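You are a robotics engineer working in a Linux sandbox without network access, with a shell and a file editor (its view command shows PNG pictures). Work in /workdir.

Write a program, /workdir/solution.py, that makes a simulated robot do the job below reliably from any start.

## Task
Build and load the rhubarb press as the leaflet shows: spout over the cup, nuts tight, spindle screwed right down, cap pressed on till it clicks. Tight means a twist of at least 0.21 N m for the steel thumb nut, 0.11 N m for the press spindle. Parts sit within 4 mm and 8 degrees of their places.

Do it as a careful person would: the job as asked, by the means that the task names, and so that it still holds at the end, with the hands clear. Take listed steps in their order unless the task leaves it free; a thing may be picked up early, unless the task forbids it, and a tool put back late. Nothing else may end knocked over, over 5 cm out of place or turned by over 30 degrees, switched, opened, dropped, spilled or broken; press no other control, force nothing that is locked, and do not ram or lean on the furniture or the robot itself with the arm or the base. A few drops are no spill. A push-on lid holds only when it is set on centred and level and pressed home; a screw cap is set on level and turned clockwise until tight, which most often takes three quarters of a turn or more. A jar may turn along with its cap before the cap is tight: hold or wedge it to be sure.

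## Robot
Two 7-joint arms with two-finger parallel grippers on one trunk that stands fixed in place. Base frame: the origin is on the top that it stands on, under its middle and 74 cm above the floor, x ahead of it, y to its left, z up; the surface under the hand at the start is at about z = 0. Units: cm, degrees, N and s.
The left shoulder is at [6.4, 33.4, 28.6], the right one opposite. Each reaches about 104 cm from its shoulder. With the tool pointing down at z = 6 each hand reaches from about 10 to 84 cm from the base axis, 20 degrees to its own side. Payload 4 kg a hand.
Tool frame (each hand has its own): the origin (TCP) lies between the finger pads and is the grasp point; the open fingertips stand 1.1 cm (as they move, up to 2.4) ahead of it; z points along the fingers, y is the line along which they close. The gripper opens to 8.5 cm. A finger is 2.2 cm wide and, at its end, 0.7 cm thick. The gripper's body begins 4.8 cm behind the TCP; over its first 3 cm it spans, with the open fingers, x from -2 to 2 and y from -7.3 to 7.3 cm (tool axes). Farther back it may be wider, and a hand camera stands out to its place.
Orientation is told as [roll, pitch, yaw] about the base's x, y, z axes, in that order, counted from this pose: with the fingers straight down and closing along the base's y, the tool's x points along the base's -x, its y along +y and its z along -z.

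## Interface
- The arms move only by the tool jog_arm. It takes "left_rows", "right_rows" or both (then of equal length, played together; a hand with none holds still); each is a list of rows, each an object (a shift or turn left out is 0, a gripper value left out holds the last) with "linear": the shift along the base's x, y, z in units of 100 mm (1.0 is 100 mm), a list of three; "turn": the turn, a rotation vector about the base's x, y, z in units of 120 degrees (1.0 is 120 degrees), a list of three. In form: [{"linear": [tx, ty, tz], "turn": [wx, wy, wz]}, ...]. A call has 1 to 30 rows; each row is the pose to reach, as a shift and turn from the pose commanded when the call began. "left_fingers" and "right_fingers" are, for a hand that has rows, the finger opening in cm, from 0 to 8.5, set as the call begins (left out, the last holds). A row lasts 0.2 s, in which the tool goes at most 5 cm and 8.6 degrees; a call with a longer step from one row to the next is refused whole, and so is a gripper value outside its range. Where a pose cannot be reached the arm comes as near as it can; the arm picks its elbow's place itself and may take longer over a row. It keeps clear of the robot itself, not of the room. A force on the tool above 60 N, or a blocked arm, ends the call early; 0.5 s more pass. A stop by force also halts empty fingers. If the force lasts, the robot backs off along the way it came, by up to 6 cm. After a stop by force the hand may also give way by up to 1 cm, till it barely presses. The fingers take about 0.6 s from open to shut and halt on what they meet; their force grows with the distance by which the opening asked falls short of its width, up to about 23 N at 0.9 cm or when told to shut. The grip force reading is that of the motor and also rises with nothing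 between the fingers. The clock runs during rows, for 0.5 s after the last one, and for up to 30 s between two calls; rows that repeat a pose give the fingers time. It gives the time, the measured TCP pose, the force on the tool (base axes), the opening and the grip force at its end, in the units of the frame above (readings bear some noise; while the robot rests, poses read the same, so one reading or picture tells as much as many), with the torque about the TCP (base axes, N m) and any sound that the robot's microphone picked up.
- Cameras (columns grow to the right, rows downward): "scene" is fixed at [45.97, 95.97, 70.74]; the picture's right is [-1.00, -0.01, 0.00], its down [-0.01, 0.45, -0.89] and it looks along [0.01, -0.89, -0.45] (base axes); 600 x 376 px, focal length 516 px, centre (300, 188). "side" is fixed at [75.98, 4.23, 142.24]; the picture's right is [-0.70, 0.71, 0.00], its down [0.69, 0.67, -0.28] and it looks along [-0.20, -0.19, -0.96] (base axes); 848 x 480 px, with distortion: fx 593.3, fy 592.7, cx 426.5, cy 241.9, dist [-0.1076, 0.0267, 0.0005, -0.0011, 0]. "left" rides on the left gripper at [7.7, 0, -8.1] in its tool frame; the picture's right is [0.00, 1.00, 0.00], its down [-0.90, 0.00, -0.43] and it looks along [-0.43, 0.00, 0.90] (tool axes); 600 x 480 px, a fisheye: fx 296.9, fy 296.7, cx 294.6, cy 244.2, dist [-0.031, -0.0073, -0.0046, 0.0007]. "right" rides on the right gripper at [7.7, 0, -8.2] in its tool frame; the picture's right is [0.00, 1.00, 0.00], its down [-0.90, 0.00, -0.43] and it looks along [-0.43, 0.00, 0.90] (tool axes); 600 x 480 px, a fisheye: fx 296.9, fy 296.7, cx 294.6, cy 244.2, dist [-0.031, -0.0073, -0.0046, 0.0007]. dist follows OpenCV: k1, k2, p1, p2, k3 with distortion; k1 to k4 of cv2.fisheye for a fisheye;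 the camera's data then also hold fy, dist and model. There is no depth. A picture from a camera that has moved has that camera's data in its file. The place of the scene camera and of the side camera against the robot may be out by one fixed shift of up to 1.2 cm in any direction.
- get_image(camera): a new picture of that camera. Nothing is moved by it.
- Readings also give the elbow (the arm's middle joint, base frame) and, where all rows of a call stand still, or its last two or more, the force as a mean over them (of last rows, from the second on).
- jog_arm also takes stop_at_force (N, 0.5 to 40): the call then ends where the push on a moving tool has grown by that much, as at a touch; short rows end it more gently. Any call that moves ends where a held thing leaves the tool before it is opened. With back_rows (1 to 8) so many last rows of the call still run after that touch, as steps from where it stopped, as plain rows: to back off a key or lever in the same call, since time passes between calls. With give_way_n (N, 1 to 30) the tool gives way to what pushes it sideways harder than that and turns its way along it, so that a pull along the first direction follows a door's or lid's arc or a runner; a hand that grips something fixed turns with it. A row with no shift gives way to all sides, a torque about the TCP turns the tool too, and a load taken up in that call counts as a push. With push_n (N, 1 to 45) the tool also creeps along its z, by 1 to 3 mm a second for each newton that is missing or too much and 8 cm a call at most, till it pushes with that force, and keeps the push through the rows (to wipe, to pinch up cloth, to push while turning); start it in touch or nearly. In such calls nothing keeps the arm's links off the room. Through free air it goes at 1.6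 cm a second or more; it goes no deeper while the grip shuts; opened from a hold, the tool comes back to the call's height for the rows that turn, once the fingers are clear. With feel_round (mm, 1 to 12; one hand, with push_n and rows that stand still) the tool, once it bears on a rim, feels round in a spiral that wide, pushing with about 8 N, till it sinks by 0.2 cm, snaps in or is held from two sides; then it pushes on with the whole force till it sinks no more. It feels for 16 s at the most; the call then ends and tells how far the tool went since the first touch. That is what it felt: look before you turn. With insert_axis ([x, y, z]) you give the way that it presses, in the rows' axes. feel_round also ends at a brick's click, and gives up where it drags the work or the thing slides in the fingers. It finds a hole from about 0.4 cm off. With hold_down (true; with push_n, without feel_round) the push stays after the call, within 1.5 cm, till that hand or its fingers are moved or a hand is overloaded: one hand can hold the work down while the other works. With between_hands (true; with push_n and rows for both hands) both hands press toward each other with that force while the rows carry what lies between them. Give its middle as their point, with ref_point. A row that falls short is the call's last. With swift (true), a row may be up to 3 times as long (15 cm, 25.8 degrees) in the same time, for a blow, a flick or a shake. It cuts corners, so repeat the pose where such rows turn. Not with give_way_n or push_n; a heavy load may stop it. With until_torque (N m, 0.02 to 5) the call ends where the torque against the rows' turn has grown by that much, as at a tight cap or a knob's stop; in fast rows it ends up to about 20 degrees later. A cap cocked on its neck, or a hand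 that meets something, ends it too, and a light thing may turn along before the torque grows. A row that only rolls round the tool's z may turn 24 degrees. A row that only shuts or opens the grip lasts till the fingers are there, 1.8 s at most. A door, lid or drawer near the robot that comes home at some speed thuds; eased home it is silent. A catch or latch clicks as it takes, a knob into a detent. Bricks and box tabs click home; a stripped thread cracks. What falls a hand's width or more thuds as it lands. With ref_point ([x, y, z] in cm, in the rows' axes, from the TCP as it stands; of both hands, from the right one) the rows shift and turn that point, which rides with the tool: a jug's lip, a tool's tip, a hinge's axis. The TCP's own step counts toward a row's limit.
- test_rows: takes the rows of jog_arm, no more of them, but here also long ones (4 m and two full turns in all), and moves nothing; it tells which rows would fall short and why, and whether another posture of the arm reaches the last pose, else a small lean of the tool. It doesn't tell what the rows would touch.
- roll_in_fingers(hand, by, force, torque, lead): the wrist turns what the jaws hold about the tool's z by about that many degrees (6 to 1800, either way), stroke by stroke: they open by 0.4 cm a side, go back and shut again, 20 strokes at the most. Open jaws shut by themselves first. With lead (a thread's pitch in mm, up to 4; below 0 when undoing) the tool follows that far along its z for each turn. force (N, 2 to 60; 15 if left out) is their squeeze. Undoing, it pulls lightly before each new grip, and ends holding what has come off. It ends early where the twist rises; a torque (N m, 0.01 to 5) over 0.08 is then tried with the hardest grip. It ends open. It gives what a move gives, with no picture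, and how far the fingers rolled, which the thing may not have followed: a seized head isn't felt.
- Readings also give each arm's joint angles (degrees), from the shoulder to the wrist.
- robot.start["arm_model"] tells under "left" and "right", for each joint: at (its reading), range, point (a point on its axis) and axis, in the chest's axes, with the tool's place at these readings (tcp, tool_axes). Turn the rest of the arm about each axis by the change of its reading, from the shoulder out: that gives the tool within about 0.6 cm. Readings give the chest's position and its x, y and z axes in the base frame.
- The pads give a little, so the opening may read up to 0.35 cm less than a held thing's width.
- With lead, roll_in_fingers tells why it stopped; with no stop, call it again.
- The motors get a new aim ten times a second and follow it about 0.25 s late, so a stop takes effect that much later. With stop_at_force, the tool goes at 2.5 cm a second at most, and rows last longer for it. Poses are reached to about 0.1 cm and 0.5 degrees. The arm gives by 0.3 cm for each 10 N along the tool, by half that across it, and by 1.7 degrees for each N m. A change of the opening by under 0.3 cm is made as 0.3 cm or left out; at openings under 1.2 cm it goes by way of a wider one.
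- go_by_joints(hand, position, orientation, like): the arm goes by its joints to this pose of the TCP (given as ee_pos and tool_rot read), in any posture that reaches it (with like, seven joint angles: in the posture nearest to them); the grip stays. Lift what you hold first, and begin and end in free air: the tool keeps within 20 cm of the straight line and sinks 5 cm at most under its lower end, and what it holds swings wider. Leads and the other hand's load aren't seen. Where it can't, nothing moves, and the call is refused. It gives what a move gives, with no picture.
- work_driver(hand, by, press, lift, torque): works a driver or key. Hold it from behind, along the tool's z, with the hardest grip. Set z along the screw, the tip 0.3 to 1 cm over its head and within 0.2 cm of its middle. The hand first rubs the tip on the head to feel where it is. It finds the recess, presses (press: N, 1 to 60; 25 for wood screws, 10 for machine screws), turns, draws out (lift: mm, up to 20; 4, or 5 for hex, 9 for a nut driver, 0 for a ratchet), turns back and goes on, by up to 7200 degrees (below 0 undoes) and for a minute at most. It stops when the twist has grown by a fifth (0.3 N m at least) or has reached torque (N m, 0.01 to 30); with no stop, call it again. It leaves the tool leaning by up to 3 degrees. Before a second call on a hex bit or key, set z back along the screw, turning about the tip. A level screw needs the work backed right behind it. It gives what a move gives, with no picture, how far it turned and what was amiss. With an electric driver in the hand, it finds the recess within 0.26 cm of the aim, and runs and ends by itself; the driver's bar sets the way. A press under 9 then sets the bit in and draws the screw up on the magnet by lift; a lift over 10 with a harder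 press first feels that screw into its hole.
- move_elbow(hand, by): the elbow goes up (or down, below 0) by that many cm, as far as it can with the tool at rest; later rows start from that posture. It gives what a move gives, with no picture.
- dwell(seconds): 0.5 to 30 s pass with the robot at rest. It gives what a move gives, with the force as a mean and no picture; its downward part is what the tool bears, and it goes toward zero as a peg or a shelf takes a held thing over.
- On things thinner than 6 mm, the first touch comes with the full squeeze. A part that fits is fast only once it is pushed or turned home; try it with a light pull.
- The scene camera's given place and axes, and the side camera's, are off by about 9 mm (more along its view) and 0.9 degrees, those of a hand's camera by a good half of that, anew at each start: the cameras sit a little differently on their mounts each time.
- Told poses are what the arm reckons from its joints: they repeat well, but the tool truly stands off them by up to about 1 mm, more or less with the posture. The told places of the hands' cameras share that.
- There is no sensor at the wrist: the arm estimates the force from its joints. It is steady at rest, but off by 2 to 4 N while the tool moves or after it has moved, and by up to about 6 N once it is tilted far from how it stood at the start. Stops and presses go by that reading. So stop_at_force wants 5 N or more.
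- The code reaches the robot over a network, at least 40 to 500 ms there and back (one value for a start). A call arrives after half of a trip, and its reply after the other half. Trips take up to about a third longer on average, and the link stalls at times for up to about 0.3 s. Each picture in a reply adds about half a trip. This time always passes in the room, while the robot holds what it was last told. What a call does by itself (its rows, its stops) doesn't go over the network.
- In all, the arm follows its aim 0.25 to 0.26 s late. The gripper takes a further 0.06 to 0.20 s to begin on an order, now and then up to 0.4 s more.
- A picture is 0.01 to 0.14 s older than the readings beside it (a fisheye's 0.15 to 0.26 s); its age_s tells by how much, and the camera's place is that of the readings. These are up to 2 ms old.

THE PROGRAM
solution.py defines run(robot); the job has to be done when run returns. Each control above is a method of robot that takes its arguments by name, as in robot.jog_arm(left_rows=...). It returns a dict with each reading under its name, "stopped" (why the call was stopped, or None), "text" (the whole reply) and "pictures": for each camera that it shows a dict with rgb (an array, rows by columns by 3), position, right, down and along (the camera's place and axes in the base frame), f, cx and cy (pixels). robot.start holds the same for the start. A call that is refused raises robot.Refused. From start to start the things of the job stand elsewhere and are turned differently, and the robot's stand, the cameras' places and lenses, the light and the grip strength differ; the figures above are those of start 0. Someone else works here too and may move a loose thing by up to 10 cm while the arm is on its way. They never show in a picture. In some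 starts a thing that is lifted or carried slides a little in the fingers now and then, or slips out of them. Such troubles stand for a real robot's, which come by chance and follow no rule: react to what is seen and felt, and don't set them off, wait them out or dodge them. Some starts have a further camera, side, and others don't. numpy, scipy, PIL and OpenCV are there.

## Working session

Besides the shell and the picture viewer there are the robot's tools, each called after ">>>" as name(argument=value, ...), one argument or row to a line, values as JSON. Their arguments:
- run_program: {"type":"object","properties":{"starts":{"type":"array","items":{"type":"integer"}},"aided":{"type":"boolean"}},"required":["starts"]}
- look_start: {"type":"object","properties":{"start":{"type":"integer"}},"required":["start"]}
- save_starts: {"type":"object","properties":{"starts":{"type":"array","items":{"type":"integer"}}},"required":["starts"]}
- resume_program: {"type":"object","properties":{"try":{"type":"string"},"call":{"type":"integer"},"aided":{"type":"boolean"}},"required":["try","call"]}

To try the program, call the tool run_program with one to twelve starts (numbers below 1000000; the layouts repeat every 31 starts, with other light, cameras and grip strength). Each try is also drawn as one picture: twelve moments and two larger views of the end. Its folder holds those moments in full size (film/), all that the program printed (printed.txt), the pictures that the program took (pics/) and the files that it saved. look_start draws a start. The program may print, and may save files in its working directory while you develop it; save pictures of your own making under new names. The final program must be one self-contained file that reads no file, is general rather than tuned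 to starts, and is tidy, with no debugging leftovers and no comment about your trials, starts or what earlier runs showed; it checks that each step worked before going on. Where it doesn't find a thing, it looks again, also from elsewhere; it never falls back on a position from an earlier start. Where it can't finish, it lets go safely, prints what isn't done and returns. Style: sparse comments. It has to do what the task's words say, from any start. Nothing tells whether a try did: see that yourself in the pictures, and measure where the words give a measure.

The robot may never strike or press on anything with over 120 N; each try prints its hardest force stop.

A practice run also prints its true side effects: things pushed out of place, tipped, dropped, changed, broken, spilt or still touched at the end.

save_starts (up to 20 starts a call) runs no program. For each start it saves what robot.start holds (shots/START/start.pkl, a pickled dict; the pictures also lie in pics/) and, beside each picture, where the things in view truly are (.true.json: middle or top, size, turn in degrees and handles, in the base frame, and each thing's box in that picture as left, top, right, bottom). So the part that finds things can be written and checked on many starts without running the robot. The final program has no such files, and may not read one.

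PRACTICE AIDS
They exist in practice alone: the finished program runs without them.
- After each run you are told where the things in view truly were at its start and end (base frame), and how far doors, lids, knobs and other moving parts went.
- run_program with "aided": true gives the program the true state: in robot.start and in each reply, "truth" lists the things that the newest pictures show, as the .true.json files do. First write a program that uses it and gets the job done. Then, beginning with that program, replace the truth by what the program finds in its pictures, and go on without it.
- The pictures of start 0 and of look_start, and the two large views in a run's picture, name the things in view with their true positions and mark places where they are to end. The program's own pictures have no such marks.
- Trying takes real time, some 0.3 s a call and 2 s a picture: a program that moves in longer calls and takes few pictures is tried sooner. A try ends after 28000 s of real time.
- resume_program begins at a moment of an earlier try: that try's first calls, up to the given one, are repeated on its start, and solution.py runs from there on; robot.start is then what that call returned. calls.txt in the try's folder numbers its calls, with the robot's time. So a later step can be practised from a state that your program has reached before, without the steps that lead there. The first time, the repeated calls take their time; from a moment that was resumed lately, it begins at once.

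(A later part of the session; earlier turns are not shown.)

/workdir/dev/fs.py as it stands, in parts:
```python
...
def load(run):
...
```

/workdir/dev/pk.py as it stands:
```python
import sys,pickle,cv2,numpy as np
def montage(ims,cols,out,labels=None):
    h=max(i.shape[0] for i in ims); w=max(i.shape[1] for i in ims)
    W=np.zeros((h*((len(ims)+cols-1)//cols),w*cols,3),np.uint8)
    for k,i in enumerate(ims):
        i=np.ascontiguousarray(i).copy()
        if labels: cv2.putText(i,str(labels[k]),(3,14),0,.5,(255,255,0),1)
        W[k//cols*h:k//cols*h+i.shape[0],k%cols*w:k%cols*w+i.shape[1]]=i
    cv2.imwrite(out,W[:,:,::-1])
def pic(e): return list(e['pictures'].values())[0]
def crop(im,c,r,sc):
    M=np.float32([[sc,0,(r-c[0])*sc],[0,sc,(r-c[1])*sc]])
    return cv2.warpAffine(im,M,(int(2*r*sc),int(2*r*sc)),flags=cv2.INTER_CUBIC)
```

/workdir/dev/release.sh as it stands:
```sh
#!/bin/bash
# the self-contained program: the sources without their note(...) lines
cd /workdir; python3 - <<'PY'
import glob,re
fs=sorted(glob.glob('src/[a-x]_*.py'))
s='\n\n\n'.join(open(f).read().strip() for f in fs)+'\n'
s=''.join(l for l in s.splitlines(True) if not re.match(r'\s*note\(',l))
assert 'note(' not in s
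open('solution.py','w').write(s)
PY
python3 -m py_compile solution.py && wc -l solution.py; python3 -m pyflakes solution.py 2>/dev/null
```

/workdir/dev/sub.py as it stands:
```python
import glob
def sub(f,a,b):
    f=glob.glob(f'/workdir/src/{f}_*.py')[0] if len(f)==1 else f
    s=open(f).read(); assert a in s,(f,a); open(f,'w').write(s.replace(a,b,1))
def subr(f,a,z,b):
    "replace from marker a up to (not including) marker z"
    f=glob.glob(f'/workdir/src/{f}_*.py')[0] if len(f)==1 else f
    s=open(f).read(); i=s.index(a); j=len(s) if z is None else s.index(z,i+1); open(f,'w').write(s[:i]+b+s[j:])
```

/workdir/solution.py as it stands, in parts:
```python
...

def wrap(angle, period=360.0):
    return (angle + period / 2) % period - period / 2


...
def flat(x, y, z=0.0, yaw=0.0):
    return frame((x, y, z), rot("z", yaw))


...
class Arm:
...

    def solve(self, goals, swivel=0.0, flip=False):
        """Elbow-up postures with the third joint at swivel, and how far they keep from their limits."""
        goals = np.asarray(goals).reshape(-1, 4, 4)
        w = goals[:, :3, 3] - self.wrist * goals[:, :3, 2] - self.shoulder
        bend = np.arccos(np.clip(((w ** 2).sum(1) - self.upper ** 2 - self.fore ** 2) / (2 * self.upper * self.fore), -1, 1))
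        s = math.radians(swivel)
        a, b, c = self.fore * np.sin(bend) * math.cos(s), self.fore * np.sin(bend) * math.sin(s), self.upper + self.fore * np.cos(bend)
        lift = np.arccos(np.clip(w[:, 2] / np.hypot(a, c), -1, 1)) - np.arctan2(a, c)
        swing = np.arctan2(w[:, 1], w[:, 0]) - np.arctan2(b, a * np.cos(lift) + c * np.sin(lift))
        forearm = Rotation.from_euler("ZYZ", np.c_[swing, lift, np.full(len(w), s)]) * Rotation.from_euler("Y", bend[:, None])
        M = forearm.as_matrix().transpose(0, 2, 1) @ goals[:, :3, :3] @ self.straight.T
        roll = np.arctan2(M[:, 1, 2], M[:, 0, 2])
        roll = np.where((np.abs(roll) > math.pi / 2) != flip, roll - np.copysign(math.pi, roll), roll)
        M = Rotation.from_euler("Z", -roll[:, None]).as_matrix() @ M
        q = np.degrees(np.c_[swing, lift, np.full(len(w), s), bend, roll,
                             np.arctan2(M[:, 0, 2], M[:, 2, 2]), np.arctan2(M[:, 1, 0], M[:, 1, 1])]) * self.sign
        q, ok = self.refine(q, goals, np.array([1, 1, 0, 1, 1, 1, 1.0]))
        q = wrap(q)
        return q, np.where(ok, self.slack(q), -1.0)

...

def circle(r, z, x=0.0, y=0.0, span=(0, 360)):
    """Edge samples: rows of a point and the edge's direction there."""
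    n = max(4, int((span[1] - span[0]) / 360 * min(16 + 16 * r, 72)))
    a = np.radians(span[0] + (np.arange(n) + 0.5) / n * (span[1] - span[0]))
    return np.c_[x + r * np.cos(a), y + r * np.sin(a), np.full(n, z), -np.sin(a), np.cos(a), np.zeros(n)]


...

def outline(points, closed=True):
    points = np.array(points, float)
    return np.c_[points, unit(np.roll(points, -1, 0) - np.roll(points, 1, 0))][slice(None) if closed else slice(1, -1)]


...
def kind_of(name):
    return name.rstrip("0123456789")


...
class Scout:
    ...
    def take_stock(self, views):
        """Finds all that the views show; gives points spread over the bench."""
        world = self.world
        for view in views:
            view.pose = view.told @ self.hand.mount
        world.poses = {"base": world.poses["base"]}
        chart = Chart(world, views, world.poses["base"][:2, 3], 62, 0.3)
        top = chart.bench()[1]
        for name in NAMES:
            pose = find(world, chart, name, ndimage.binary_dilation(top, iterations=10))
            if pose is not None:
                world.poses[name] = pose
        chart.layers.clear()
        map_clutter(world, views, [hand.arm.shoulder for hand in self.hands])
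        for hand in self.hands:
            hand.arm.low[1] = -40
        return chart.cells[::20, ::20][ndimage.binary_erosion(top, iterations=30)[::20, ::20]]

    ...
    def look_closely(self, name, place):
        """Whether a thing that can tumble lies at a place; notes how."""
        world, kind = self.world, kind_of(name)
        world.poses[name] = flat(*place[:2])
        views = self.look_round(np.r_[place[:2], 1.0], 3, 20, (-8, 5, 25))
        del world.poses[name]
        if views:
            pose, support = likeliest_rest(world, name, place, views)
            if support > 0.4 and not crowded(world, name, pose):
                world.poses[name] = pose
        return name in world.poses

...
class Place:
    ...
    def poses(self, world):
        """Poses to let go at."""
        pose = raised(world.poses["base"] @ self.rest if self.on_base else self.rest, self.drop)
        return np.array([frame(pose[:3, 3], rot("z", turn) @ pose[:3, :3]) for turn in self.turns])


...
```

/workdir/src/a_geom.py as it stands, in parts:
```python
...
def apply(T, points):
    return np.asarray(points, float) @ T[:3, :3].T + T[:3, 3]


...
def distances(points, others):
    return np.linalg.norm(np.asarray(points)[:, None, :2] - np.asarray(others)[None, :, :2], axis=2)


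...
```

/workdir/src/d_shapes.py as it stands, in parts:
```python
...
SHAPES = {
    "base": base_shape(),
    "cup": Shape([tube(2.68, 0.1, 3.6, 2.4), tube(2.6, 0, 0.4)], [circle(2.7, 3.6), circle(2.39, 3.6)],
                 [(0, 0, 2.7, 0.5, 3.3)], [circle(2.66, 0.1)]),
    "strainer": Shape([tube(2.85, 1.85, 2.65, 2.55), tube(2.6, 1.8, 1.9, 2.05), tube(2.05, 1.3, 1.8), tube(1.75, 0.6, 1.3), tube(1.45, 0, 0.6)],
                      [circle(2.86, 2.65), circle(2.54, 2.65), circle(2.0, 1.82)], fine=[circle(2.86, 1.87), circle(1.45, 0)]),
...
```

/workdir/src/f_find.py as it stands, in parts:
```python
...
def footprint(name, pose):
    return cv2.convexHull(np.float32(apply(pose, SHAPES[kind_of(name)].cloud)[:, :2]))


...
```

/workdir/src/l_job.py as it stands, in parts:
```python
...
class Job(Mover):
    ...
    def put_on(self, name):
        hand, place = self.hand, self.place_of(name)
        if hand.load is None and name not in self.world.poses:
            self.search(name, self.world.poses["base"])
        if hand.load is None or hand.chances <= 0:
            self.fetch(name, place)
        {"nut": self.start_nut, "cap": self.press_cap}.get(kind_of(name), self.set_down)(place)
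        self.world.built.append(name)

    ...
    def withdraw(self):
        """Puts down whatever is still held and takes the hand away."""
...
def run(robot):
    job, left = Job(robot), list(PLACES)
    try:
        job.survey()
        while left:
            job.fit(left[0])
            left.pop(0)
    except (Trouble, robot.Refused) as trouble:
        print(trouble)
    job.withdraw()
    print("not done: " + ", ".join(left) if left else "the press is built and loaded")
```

```bash
cd /workdir; cat > /tmp/e.py <<'E'
import sys; sys.path.insert(0,'dev')
from sub import *
sub('a','''def wrap(angle, period=360.0):
    return (angle + period / 2) % period - period / 2''','''def wrap(angle):
    return (angle + 180) % 360 - 180''')
sub('d','def circle(r, z, x=0.0, y=0.0, span','def circle(r, z, x=0.0, span')
sub('d','x + r * np.cos(a), y + r * np.sin(a), np.full(n, z)','x + r * np.cos(a), r * np.sin(a), np.full(n, z)')
sub('d','def outline(points, closed=True):','def outline(points):')
sub('d','[slice(None) if closed else slice(1, -1)]','')
sub('b','swivel=0.0, flip=False','swivel=0.0')
sub('b','np.where((np.abs(roll) > math.pi / 2) != flip, roll','np.where(np.abs(roll) > math.pi / 2, roll')
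sub('j','''        world, kind = self.world, kind_of(name)
        world.poses[name] = flat(*place[:2])''','''        world = self.world
        world.poses[name] = flat(*place[:2])''')
E
python3 /tmp/e.py; dev/release.sh; python3 dev/lint.py; awk 'length>150' solution.py; grep -n '#' solution.py | grep -v -- '-----' | cut -c1-170; python3 dev/dry.py 3
```

```text
2115 solution.py
default never given plan_path margin
default never given __init__ half
default never given __init__ power
default never given __init__ bend
default never given blots most
default never given reachable most
long lines 1 161
            gaps = {other: distances(footprint(name, world.poses[name])[:, 0], apply(world.poses[other], SHAPES[kind_of(other)].cloud)).min() for other in loose}
115:        self.low[1] = -20  # the elbow stays near the shoulder till the walls are known
469:# The tilts at which a fallen thing comes to rest.
608:# For each thing: the turns to try, and patches of its surface with their tones.
1244:# A lying spindle whose collar is hemmed in can be moved by its square, by its thread or end to end.
1284:        depth = min(deepest(hold.height - hold.lowest, pitch), 0.42 if kind == "bag" else 1.6)  # a bag let go from a deep grip tumbles
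1501:    rise: float = HOVER  # heights that it is carried in at, aimed from and let go from
1504:    plumb: float = 90  # greatest pitch of the grip
1505:    roll: float = 0  # room that the wrist needs
1506:    host: object = None  # the part that it goes on or into, with so much play, keyed to it or not
1509:    rings: int = 1  # of taps that seek the way in
1731:        elif place.drop:  # the fingers don't fit into the basket: they stop just over its rim
1827:# In the leaflet's order; nuts, spindle and cap are placed where their threads or snap begin.
1845:# How far a part screws down, its lead in mm, the twist to give it, and the fingertips' height over its foot.
3 r d53 7s | cup 8-11; strainer 7-12; cap 14-19
```

```bash
cd /workdir; cat > /tmp/e.py <<'E'
import sys; sys.path.insert(0,'dev')
from sub import *
sub('k','''            gaps = {other: distances(footprint(name, world.poses[name])[:, 0], apply(world.poses[other], SHAPES[kind_of(other)].cloud)).min() for other in loose}
''','''            rim = footprint(name, world.poses[name])[:, 0]
            gaps = {other: distances(rim, apply(world.poses[other], SHAPES[kind_of(other)].cloud)).min() for other in loose}
''')
sub('l','''    except (Trouble, robot.Refused) as trouble:
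        print(trouble)
    job.withdraw()''','''    except Exception as trouble:  # whatever went wrong, the hand still has to let go and get clear
        print(trouble)
    job.withdraw()''')
sub('l','if hand.load is None and name not in self.world.poses:','if hand.load != name and name not in self.world.poses:')
sub('l','if hand.load is None or hand.chances <= 0:','if hand.load != name or hand.chances <= 0:')
E
python3 /tmp/e.py; dev/release.sh
```

```text
2116 solution.py
```

>>> run_program(
  starts=[100,107,114,121,128,135],
)

```text
start 100: the program ran to its end; ended at 1985 s after 764 calls; force stops 0; side effects: none; picture: runs/054_start100/film.png
truly, at the start (base frame, cm): press base middle [42.0, -37.4, 9.2], turned -55.0 degrees; juice cup middle [53.6, -15.1, 1.8], turned -62.0 degrees; juice strainer middle [23.4, 7.0, 1.3], turned -108.0 degrees; juice pan middle [67.3, -33.5, 1.1], turned -134.0 degrees; press basket middle [90.9, -48.0, 2.9], turned 116.0 degrees; rhubarb pulp bag middle [80.8, -40.6, 0.9], turned 46.0 degrees; drain disc middle [67.2, -55.3, 0.5], turned 44.0 degrees; rhubarb pulp bag middle [60.7, -44.7, 0.9], turned -26.0 degrees; press plate middle [58.9, -60.7, 1.4], turned -160.0 degrees; press beam middle [15.3, -8.4, 0.9], turned -165.0 degrees; press handle middle [20.5, -30.3, 0.7], turned 136.0 degrees; steel thumb nut middle [45.0, -12.5, 0.8], turned -89.0 degrees; steel thumb nut middle [34.2, -23.5, 0.8], turned 155.0 degrees; press spindle middle [36.7, -2.3, 1.4], turned -173.0 degrees; spindle cap middle [27.0, -2.1, 0.9], turned 14.0 degrees; rhubarb press leaflet middle [31.5, -60.3, 13.3], turned 135.0 degrees
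truly, at the end (base frame, cm): press base middle [42.0, -37.4, 9.2], turned -55.0 degrees; juice cup middle [37.3, -40.9, 2.8], turned -147.0 degrees; juice strainer middle [37.3, -41.0, 4.1], turned -119.0 degrees; juice pan middle [43.9, -36.2, 6.7], turned -55.0 degrees; press basket middle [45.0, -35.4, 8.9], turned 102.0 degrees; rhubarb pulp bag middle [44.9, -35.4, 6.9], turned 34.0 degrees; drain disc middle [44.9, -35.5, 8.2], turned 5.0 degrees; rhubarb pulp bag middle [44.8, -35.4, 9.6], turned -56.0 degrees; press plate middle [44.9, -35.5, 11.9], turned -156.0 degrees; press beam middle [44.8, -35.5, 16.7], turned 125.0 degrees; press handle middle [44.8, -35.4, 19.7], turned 45.0 degrees; steel thumb nut middle [49.6, -42.2, 18.4], turned -156.0 degrees; steel thumb nut middle [40.2, -28.6, 18.4], turned 105.0 degrees; press spindle middle [44.8, -35.5, 17.4], turned -135.0 degrees; spindle cap middle [44.8, -35.5, 21.2], turned -42.0 degrees
basket: the basket does not sit right
spindle: the spindle ends +2.4 cm off its height
the press is built and loaded

start 107: the program ran to its end; ended at 1474 s after 536 calls; force stops 0; side effects: none; picture: runs/054_start107/film.png
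truly, at the start (base frame, cm): press base middle [41.0, 46.3, 9.2], turned -48.0 degrees; juice cup middle [16.4, 40.0, 1.8], turned 34.0 degrees; juice strainer middle [25.7, 54.6, 1.3], turned -90.0 degrees; juice pan middle [49.0, 65.4, 1.1], turned -143.0 degrees; press basket middle [55.7, 79.2, 2.9], turned -94.0 degrees; rhubarb pulp bag middle [81.1, 58.8, 0.9], turned 171.0 degrees; drain disc middle [66.6, 73.4, 0.5], turned 156.0 degrees; rhubarb pulp bag middle [58.0, 52.1, 0.9], turned 111.0 degrees; press plate middle [69.9, 49.7, 1.4], turned -48.0 degrees; press beam middle [24.8, 8.8, 0.9], turned -60.0 degrees; press handle middle [23.0, 22.6, 0.7], turned -42.0 degrees; steel thumb nut middle [31.5, 26.6, 0.8], turned 85.0 degrees; steel thumb nut middle [47.3, 28.6, 0.8], turned -33.0 degrees; press spindle middle [25.8, 38.6, 4.2], turned -136.0 degrees; spindle cap middle [22.5, 34.1, 0.9], turned -80.0 degrees; spindle holder middle [25.8, 38.6, 2.3], turned -136.0 degrees
truly, at the end (base frame, cm): press base middle [41.0, 46.3, 9.2], turned -48.0 degrees; juice cup middle [36.4, 42.5, 2.8], turned -75.0 degrees; juice strainer middle [36.5, 42.6, 4.1], turned -93.0 degrees; juice pan middle [42.7, 47.8, 6.7], turned -48.0 degrees; press basket middle [43.6, 48.6, 8.9], turned -138.0 degrees; rhubarb pulp bag middle [43.6, 48.6, 9.6], turned 132.0 degrees; drain disc middle [43.6, 48.6, 8.2], turned 105.0 degrees; rhubarb pulp bag middle [43.6, 48.6, 6.9], turned 131.0 degrees; press plate middle [43.6, 48.7, 11.9], turned -36.0 degrees; press beam middle [43.7, 48.6, 16.7], turned -49.0 degrees; press handle middle [43.6, 48.5, 19.7], turned 13.0 degrees; steel thumb nut middle [38.1, 54.8, 18.4], turned 100.0 degrees; steel thumb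 nut middle [49.2, 42.4, 18.4], turned -7.0 degrees; press spindle middle [43.7, 48.6, 17.4], turned -75.0 degrees; spindle cap middle [43.7, 48.6, 21.2], turned -9.0 degrees
the press is built and loaded

start 114: the program ran to its end; ended at 1576 s after 641 calls; force stops 1, the hardest at 64 N; side effects: none; picture: runs/054_start114/film.png
truly, at the start (base frame, cm): press base middle [46.9, -42.2, 9.2], turned -36.0 degrees; juice cup middle [51.4, -16.1, 1.8], turned 139.0 degrees; juice strainer middle [45.1, -21.0, 1.3], turned 137.0 degrees; juice pan middle [74.8, -42.4, 1.1], turned 137.0 degrees; press basket middle [85.9, -49.4, 2.9], turned -131.0 degrees; rhubarb pulp bag middle [58.6, -29.9, 0.9], turned 92.0 degrees; drain disc middle [65.0, -73.0, 0.5], turned -166.0 degrees; rhubarb pulp bag middle [75.0, -58.3, 0.9], turned 141.0 degrees; press plate middle [58.9, -55.6, 1.4], turned 177.0 degrees; press beam middle [25.1, -17.8, 0.9], turned -137.0 degrees; press handle middle [28.6, -27.5, 0.7], turned -37.0 degrees; steel thumb nut middle [53.3, -23.6, 0.8], turned 149.0 degrees; steel thumb nut middle [40.1, -28.4, 0.8], turned 126.0 degrees; press spindle middle [39.1, -12.2, 1.4], turned -27.0 degrees; spindle cap middle [28.4, -4.1, 0.9], turned 26.0 degrees; rhubarb press leaflet middle [26.9, -54.4, 13.3], turned 135.0 degrees
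truly, at the end (base frame, cm): press base middle [46.9, -42.2, 9.2], turned -36.0 degrees; juice cup middle [43.5, -47.0, 2.8], turned 28.0 degrees; juice strainer middle [43.5, -47.0, 4.1], turned 100.0 degrees; juice pan middle [48.3, -40.5, 6.7], turned -36.0 degrees; press basket middle [49.0, -39.4, 8.9], turned -150.0 degrees; rhubarb pulp bag middle [49.1, -39.4, 9.6], turned 53.0 degrees; drain disc middle [49.0, -39.4, 8.2], turned -142.0 degrees; rhubarb pulp bag middle [49.0, -39.3, 6.9], turned 144.0 degrees; press plate middle [49.1, -39.4, 11.9], turned -144.0 degrees; press beam middle [48.9, -39.5, 16.7], turned 144.0 degrees; press handle middle [48.9, -39.5, 19.7], turned -41.0 degrees; steel thumb nut middle [55.7, -44.4, 18.4], turned 69.0 degrees; steel thumb nut middle [42.3, -34.5, 18.4], turned 82.0 degrees; press spindle middle [48.9, -39.5, 17.4], turned 138.0 degrees; spindle cap middle [48.9, -39.5, 21.2], turned -88.0 degrees
plate: the plate slipped out of the fingers
nut1: the nut1 slipped out of the fingers
spindle: the spindle met something on its way down
the press is built and loaded

start 121: the program ran to its end; ended at 1772 s after 609 calls; force stops 0; side effects: none; picture: runs/054_start121/film.png
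truly, at the start (base frame, cm): press base middle [44.3, -33.4, 9.2], turned 44.0 degrees; juice cup middle [43.2, -7.1, 1.8], turned -134.0 degrees; juice strainer middle [61.1, -22.7, 1.3], turned 86.0 degrees; juice pan middle [69.9, -34.8, 1.1], turned 117.0 degrees; press basket middle [85.5, -41.8, 2.9], turned -100.0 degrees; rhubarb pulp bag middle [66.7, -59.5, 0.9], turned 129.0 degrees; drain disc middle [75.7, -51.1, 0.5], turned -140.0 degrees; rhubarb pulp bag middle [59.5, -43.3, 0.9], turned -31.0 degrees; press plate middle [53.5, -58.0, 1.4], turned -30.0 degrees; press beam middle [6.2, -17.0, 0.9], turned -31.0 degrees; press handle middle [28.4, -20.9, 0.7], turned -135.0 degrees; steel thumb nut middle [41.3, -14.4, 0.8], turned 22.0 degrees; steel thumb nut middle [20.4, -18.3, 0.8], turned -157.0 degrees; press spindle middle [26.2, -4.4, 1.4], turned 137.0 degrees; spindle cap middle [29.7, 2.8, 0.9], turned 153.0 degrees; rhubarb press leaflet middle [24.1, -56.4, 13.3], turned 139.0 degrees
truly, at the end (base frame, cm): press base middle [44.3, -33.4, 9.2], turned 44.0 degrees; juice cup middle [48.5, -37.8, 2.8], turned 165.0 degrees; juice strainer middle [48.6, -37.8, 4.1], turned 85.0 degrees; juice pan middle [42.8, -31.9, 6.7], turned 45.0 degrees; press basket middle [41.8, -30.9, 8.9], turned -46.0 degrees; rhubarb pulp bag middle [42.0, -30.7, 9.6], turned 134.0 degrees; drain disc middle [42.0, -30.9, 8.2], turned -141.0 degrees; rhubarb pulp bag middle [41.9, -30.9, 6.9], turned -47.0 degrees; press plate middle [41.9, -30.9, 11.9], turned 14.0 degrees; press beam middle [41.9, -31.0, 16.7], turned -135.0 degrees; press handle middle [41.9, -31.0, 19.7], turned -125.0 degrees; steel thumb nut middle [47.9, -25.2, 18.4], turned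 57.0 degrees; steel thumb nut middle [35.9, -36.7, 18.4], turned 113.0 degrees; press spindle middle [41.9, -31.0, 17.4], turned 144.0 degrees; spindle cap middle [41.9, -31.0, 21.2], turned 77.0 degrees
beam: the beam slipped out of the fingers
handle: the handle slipped out of the fingers
the press is built and loaded

start 128: the program ran to its end; ended at 1174 s after 584 calls; force stops 0; side effects: none; picture: runs/054_start128/film.png
truly, at the start (base frame, cm): press base middle [42.8, 47.0, 9.2], turned -135.0 degrees; juice cup middle [21.1, 39.4, 1.8], turned 98.0 degrees; juice strainer middle [26.6, 55.2, 1.3], turned -120.0 degrees; juice pan middle [54.8, 62.8, 1.1], turned -61.0 degrees; press basket middle [59.3, 84.1, 2.9], turned -35.0 degrees; rhubarb pulp bag middle [61.4, 44.1, 0.9], turned -10.0 degrees; drain disc middle [72.4, 53.5, 0.5], turned 57.0 degrees; rhubarb pulp bag middle [43.1, 71.4, 0.9], turned 109.0 degrees; press plate middle [70.6, 73.2, 1.4], turned 155.0 degrees; press beam middle [17.0, 12.7, 0.9], turned -91.0 degrees; press handle middle [38.2, 19.0, 0.7], turned 33.0 degrees; steel thumb nut middle [30.7, 36.4, 0.8], turned -103.0 degrees; steel thumb nut middle [34.5, 31.9, 0.8], turned -45.0 degrees; press spindle middle [28.1, 30.2, 1.5], turned 75.0 degrees; spindle cap middle [14.8, 29.9, 0.9], turned 29.0 degrees; spindle holder middle [29.2, 25.2, 2.3], turned -115.0 degrees
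truly, at the end (base frame, cm): press base middle [42.8, 47.0, 9.2], turned -135.0 degrees; juice cup middle [38.6, 51.2, 2.8], turned 128.0 degrees; juice strainer middle [38.6, 51.3, 4.1], turned -83.0 degrees; juice pan middle [44.4, 45.5, 6.7], turned -134.0 degrees; press basket middle [45.2, 44.5, 8.9], turned -114.0 degrees; rhubarb pulp bag middle [61.5, 44.1, 0.9], turned -10.0 degrees; drain disc middle [63.0, 47.7, 1.6], turned -34.0 degrees; rhubarb pulp bag middle [45.3, 44.5, 6.9], turned 45.0 degrees; press plate middle [70.6, 73.2, 1.4], turned 155.0 degrees; press beam middle [17.0, 12.7, 0.9], turned -91.0 degrees; press handle middle [38.2, 19.0, 0.7], turned 33.0 degrees; steel thumb nut middle [30.7, 36.4, 0.8], turned -103.0 degrees; steel thumb nut middle [34.5, 31.9, 0.8], turned -45.0 degrees; press spindle middle [28.1, 30.2, 1.5], turned 75.0 degrees; spindle cap middle [14.8, 29.9, 0.9], turned 29.0 degrees
cup: not where they were: cup
disc: the disc slipped out of the fingers
disc: the disc is not to be found
disc: the disc is not to be found
disc: the disc is not to be found
disc: the disc is not to be found
disc: the disc is not to be found
disc: the disc is not to be found
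disc: the disc is not to be found
disc: the disc is not to be found
disc: the disc is not to be found
disc: the disc is not to be found
disc: the disc is not to be found
disc: the disc is not to be found
disc: the disc is not to be found
disc: the disc is not to be found
disc: the disc is not to be found
disc: the disc is not to be found
disc: the disc is not to be found
the disc could not be fitted
not done: disc, bag2, plate, beam, nut1, nut2, spindle, handle, cap

start 135: the program ran to its end; ended at 1412 s after 523 calls; force stops 0; side effects: none; picture: runs/054_start135/film.png
truly, at the start (base frame, cm): press base middle [50.2, -26.1, 9.2], turned 38.0 degrees; juice cup middle [45.2, -5.0, 1.8], turned -128.0 degrees; juice strainer middle [25.4, 10.5, 1.3], turned -92.0 degrees; juice pan middle [68.8, -34.4, 1.1], turned 133.0 degrees; press basket middle [76.7, -47.3, 2.9], turned 150.0 degrees; rhubarb pulp bag middle [59.0, -42.6, 0.9], turned 148.0 degrees; drain disc middle [35.8, -41.2, 0.5], turned 177.0 degrees; rhubarb pulp bag middle [65.6, -64.1, 0.9], turned 140.0 degrees; press plate middle [51.5, -51.0, 1.4], turned -166.0 degrees; press beam middle [9.9, -7.7, 0.9], turned -161.0 degrees; press handle middle [23.1, -16.0, 0.7], turned 168.0 degrees; steel thumb nut middle [39.4, -9.0, 0.8], turned -160.0 degrees; steel thumb nut middle [34.0, -17.6, 0.8], turned -5.0 degrees; press spindle middle [31.6, -3.2, 1.4], turned 107.0 degrees; spindle cap middle [40.0, 3.9, 0.9], turned -165.0 degrees; rhubarb press leaflet middle [27.3, -60.1, 13.3], turned 124.0 degrees
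truly, at the end (base frame, cm): press base middle [50.1, -26.1, 9.2], turned 38.0 degrees; juice cup middle [53.9, -30.7, 2.8], turned 180.0 degrees; juice strainer middle [53.9, -30.7, 4.1], turned 157.0 degrees; juice pan middle [48.7, -24.4, 6.7], turned 34.0 degrees; press basket middle [48.0, -23.3, 8.9], turned 151.0 degrees; rhubarb pulp bag middle [48.0, -23.3, 9.6], turned 128.0 degrees; drain disc middle [48.0, -23.4, 8.2], turned -130.0 degrees; rhubarb pulp bag middle [48.0, -23.4, 6.9], turned 129.0 degrees; press plate middle [47.9, -23.3, 11.9], turned -127.0 degrees; press beam middle [48.0, -23.4, 16.7], turned -142.0 degrees; press handle middle [48.1, -23.4, 19.7], turned -149.0 degrees; steel thumb nut middle [54.5, -18.3, 18.4], turned 173.0 degrees; steel thumb nut middle [41.5, -28.5, 18.4], turned -45.0 degrees; press spindle middle [48.0, -23.4, 17.4], turned 122.0 degrees; spindle cap middle [48.0, -23.4, 21.2], turned 172.0 degrees
the press is built and loaded
```

```bash
cd /workdir; ls runs/054_start128/pics | head -4; ls runs/054_start128/pics | wc -l; grep -v -E '(get_image|dwell|jog_arm|go_by_joints)$' runs/054_start128/calls.txt | cut -c1-150 | head -20; grep -v -E '(get_image|dwell|jog_arm|go_by_joints)$' runs/054_start114/calls.txt | cut -c1-200 | tail -22; cat runs/054_start114/printed.txt
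```

```text
000_left.json
000_left.png
000_right.json
000_right.png
332
356 617.2 s roll_in_fingers
358 677.6 s roll_in_fingers
360 746.7 s roll_in_fingers
362 759.0 s roll_in_fingers
426 911.2 s roll_in_fingers
428 970.6 s roll_in_fingers
430 1031.7 s roll_in_fingers
432 1044.0 s roll_in_fingers
533 1295.9 s roll_in_fingers
535 1358.1 s roll_in_fingers
537 1427.2 s roll_in_fingers
539 1439.7 s roll_in_fingers
plate: the plate slipped out of the fingers
nut1: the nut1 slipped out of the fingers
spindle: the spindle met something on its way down
the press is built and loaded
```

```bash
cd /workdir; cat > dev/p.py <<'E'
import sys,cv2,glob
sys.path.insert(0,'/workdir/dev')
from pk import *
# p.py run cols scale n... : the program's own pictures by number
run,cols,sc=sys.argv[1],int(sys.argv[2]),float(sys.argv[3]); ims=[]
for n in sys.argv[4:]:
    im=cv2.imread(glob.glob(f'/workdir/runs/{run}/pics/{int(n):03d}_*.png')[0])[:,:,::-1]
    ims.append(cv2.resize((255*(im/255)**.7).astype('uint8'),None,fx=sc,fy=sc,interpolation=cv2.INTER_AREA))
montage(ims,cols,'/workdir/pics/m1.png',sys.argv[4:])
E
ls runs/054_start128/pics/*.png | sed 's/.*\///; s/_.*//' | tr '\n' ' ' | cut -c1-400; echo; sed -n 470,500p runs/054_start114/calls.txt | tr '\n' ';'; cat runs/054_start128/pics/$(ls runs/054_start128/pics | sed -n 41p) | cut -c1-600
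```

```text
000 000 000 000 006 010 014 019 023 027 031 035 039 043 047 055 058 064 068 074 080 085 090 099 104 110 116 121 130 136 141 148 153 162 167 172 178 183 192 199 204 211 216 223 228 233 241 245 248 251 255 258 262 265 269 272 275 279 282 285 288 293 296 299 302 305 309 312 316 319 322 326 329 332 335 339 343 346 349 352 355 359 363 366 369 372 375 379 382 386 389 392 395 399 402 405 409 412 415 419 

470 1111.3 s dwell;471 1111.5 s get_image;472 1112.8 s jog_arm;473 1118.3 s go_by_joints;474 1119.5 s go_by_joints;475 1120.7 s dwell;476 1120.8 s get_image;477 1122.5 s go_by_joints;478 1123.9 s jog_arm;479 1129.8 s go_by_joints;480 1135.0 s go_by_joints;481 1136.2 s dwell;482 1136.3 s get_image;483 1142.7 s jog_arm;484 1145.4 s jog_arm;485 1147.2 s jog_arm;486 1148.5 s jog_arm;487 1151.9 s go_by_joints;488 1153.1 s dwell;489 1153.2 s get_image;490 1156.2 s go_by_joints;491 1157.3 s dwell;492 1157.5 s get_image;493 1162.1 s go_by_joints;494 1163.2 s go_by_joints;495 1164.3 s dwell;496 1164.5 s get_image;497 1169.5 s go_by_joints;498 1170.6 s go_by_joints;499 1171.9 s dwell;500 1172.0 s get_image;{"position": [28.01, 50.83, 9.88], "right": [0.9653, -0.2611, -0.0018], "down": [-0.212, -0.7878, 0.5783], "along": [-0.1524, -0.5579, -0.8158], "f": 296.9, "cx": 294.6, "cy": 244.2, "fy": 296.7, "dist": [-0.031, -0.0073, -0.0046, 0.0007], "model": "fisheye", "age_s": 0.164}
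```

```bash
cd /workdir; sed -n 501,532p runs/054_start114/calls.txt | tr '\n' ';'; ls runs/054_start114/pics/*.png | sed 's/.*\///; s/_.*//' | tr '\n' ' ' | tr -s ' ' | grep -o '4[5-9][0-9]\|5[0-3][0-9]' | tr '\n' ' '; python3 dev/p.py 054_start128 4 0.75 228 233 241 245 248 251 255 258
```

```text
501 1181.5 s jog_arm;502 1189.0 s go_by_joints;503 1190.2 s dwell;504 1190.3 s get_image;505 1191.3 s go_by_joints;506 1194.7 s jog_arm;507 1196.4 s jog_arm;508 1197.5 s dwell;509 1197.7 s get_image;510 1199.0 s jog_arm;511 1203.9 s go_by_joints;512 1205.6 s go_by_joints;513 1206.8 s dwell;514 1207.0 s get_image;515 1208.2 s go_by_joints;516 1210.1 s jog_arm;517 1211.3 s dwell;518 1211.4 s get_image;519 1212.6 s go_by_joints;520 1216.1 s jog_arm;521 1218.7 s jog_arm;522 1219.8 s dwell;523 1220.0 s get_image;524 1221.7 s jog_arm;525 1223.0 s jog_arm;526 1224.2 s jog_arm;527 1228.1 s go_by_joints;528 1229.2 s go_by_joints;529 1230.4 s dwell;530 1230.5 s get_image;531 1231.6 s go_by_joints;532 1234.5 s jog_arm;453 458 470 488 491 494 499 504 509 517 522 527 
```

View /workdir/pics/m1.png

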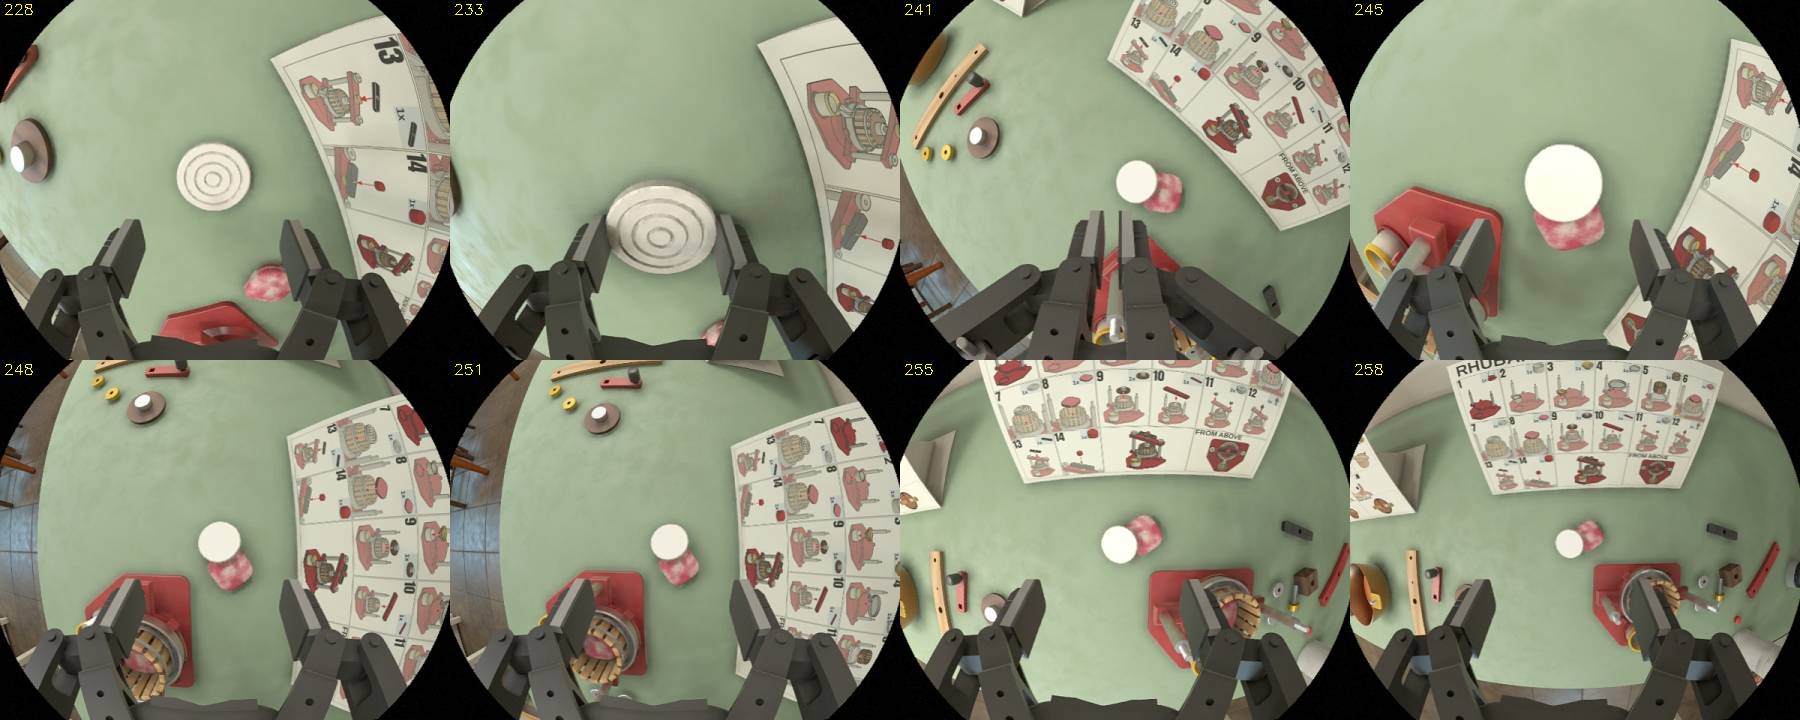

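```bash
cd /workdir; python3 dev/p.py 054_start114 4 0.75 458 470 488 491 494 499 504 509 517 522 527; python3 - <<'E'
import json,glob
for n in (458,470,488,491,494,499,504,509,517,522):
    j=json.load(open(glob.glob(f'/workdir/runs/054_start114/pics/{n}_*.json')[0])); print(n,j['position'],j['along'])
E
```

```text
458 [47.13, -28.26, 30.09] [-0.2597, -0.3405, -0.9036]
470 [49.04, -38.25, 34.94] [-0.3729, 0.2159, -0.9025]
488 [33.73, -36.41, 30.74] [0.5614, 0.1494, -0.814]
491 [39.69, -42.91, 30.67] [0.1554, 0.56, -0.8138]
494 [48.41, -40.99, 30.65] [-0.4108, 0.4153, -0.8117]
499 [33.28, -1.4, 17.11] [0.2871, -0.5258, -0.8006]
504 [33.45, -1.32, 10.11] [0.2778, -0.5305, -0.8009]
509 [47.09, -8.83, 17.11] [0.164, -0.5746, -0.8018]
517 [47.13, -8.39, 12.1] [0.2222, -0.8429, -0.4902]
522 [48.06, -8.26, 5.08] [0.1441, -0.8596, -0.4903]
```

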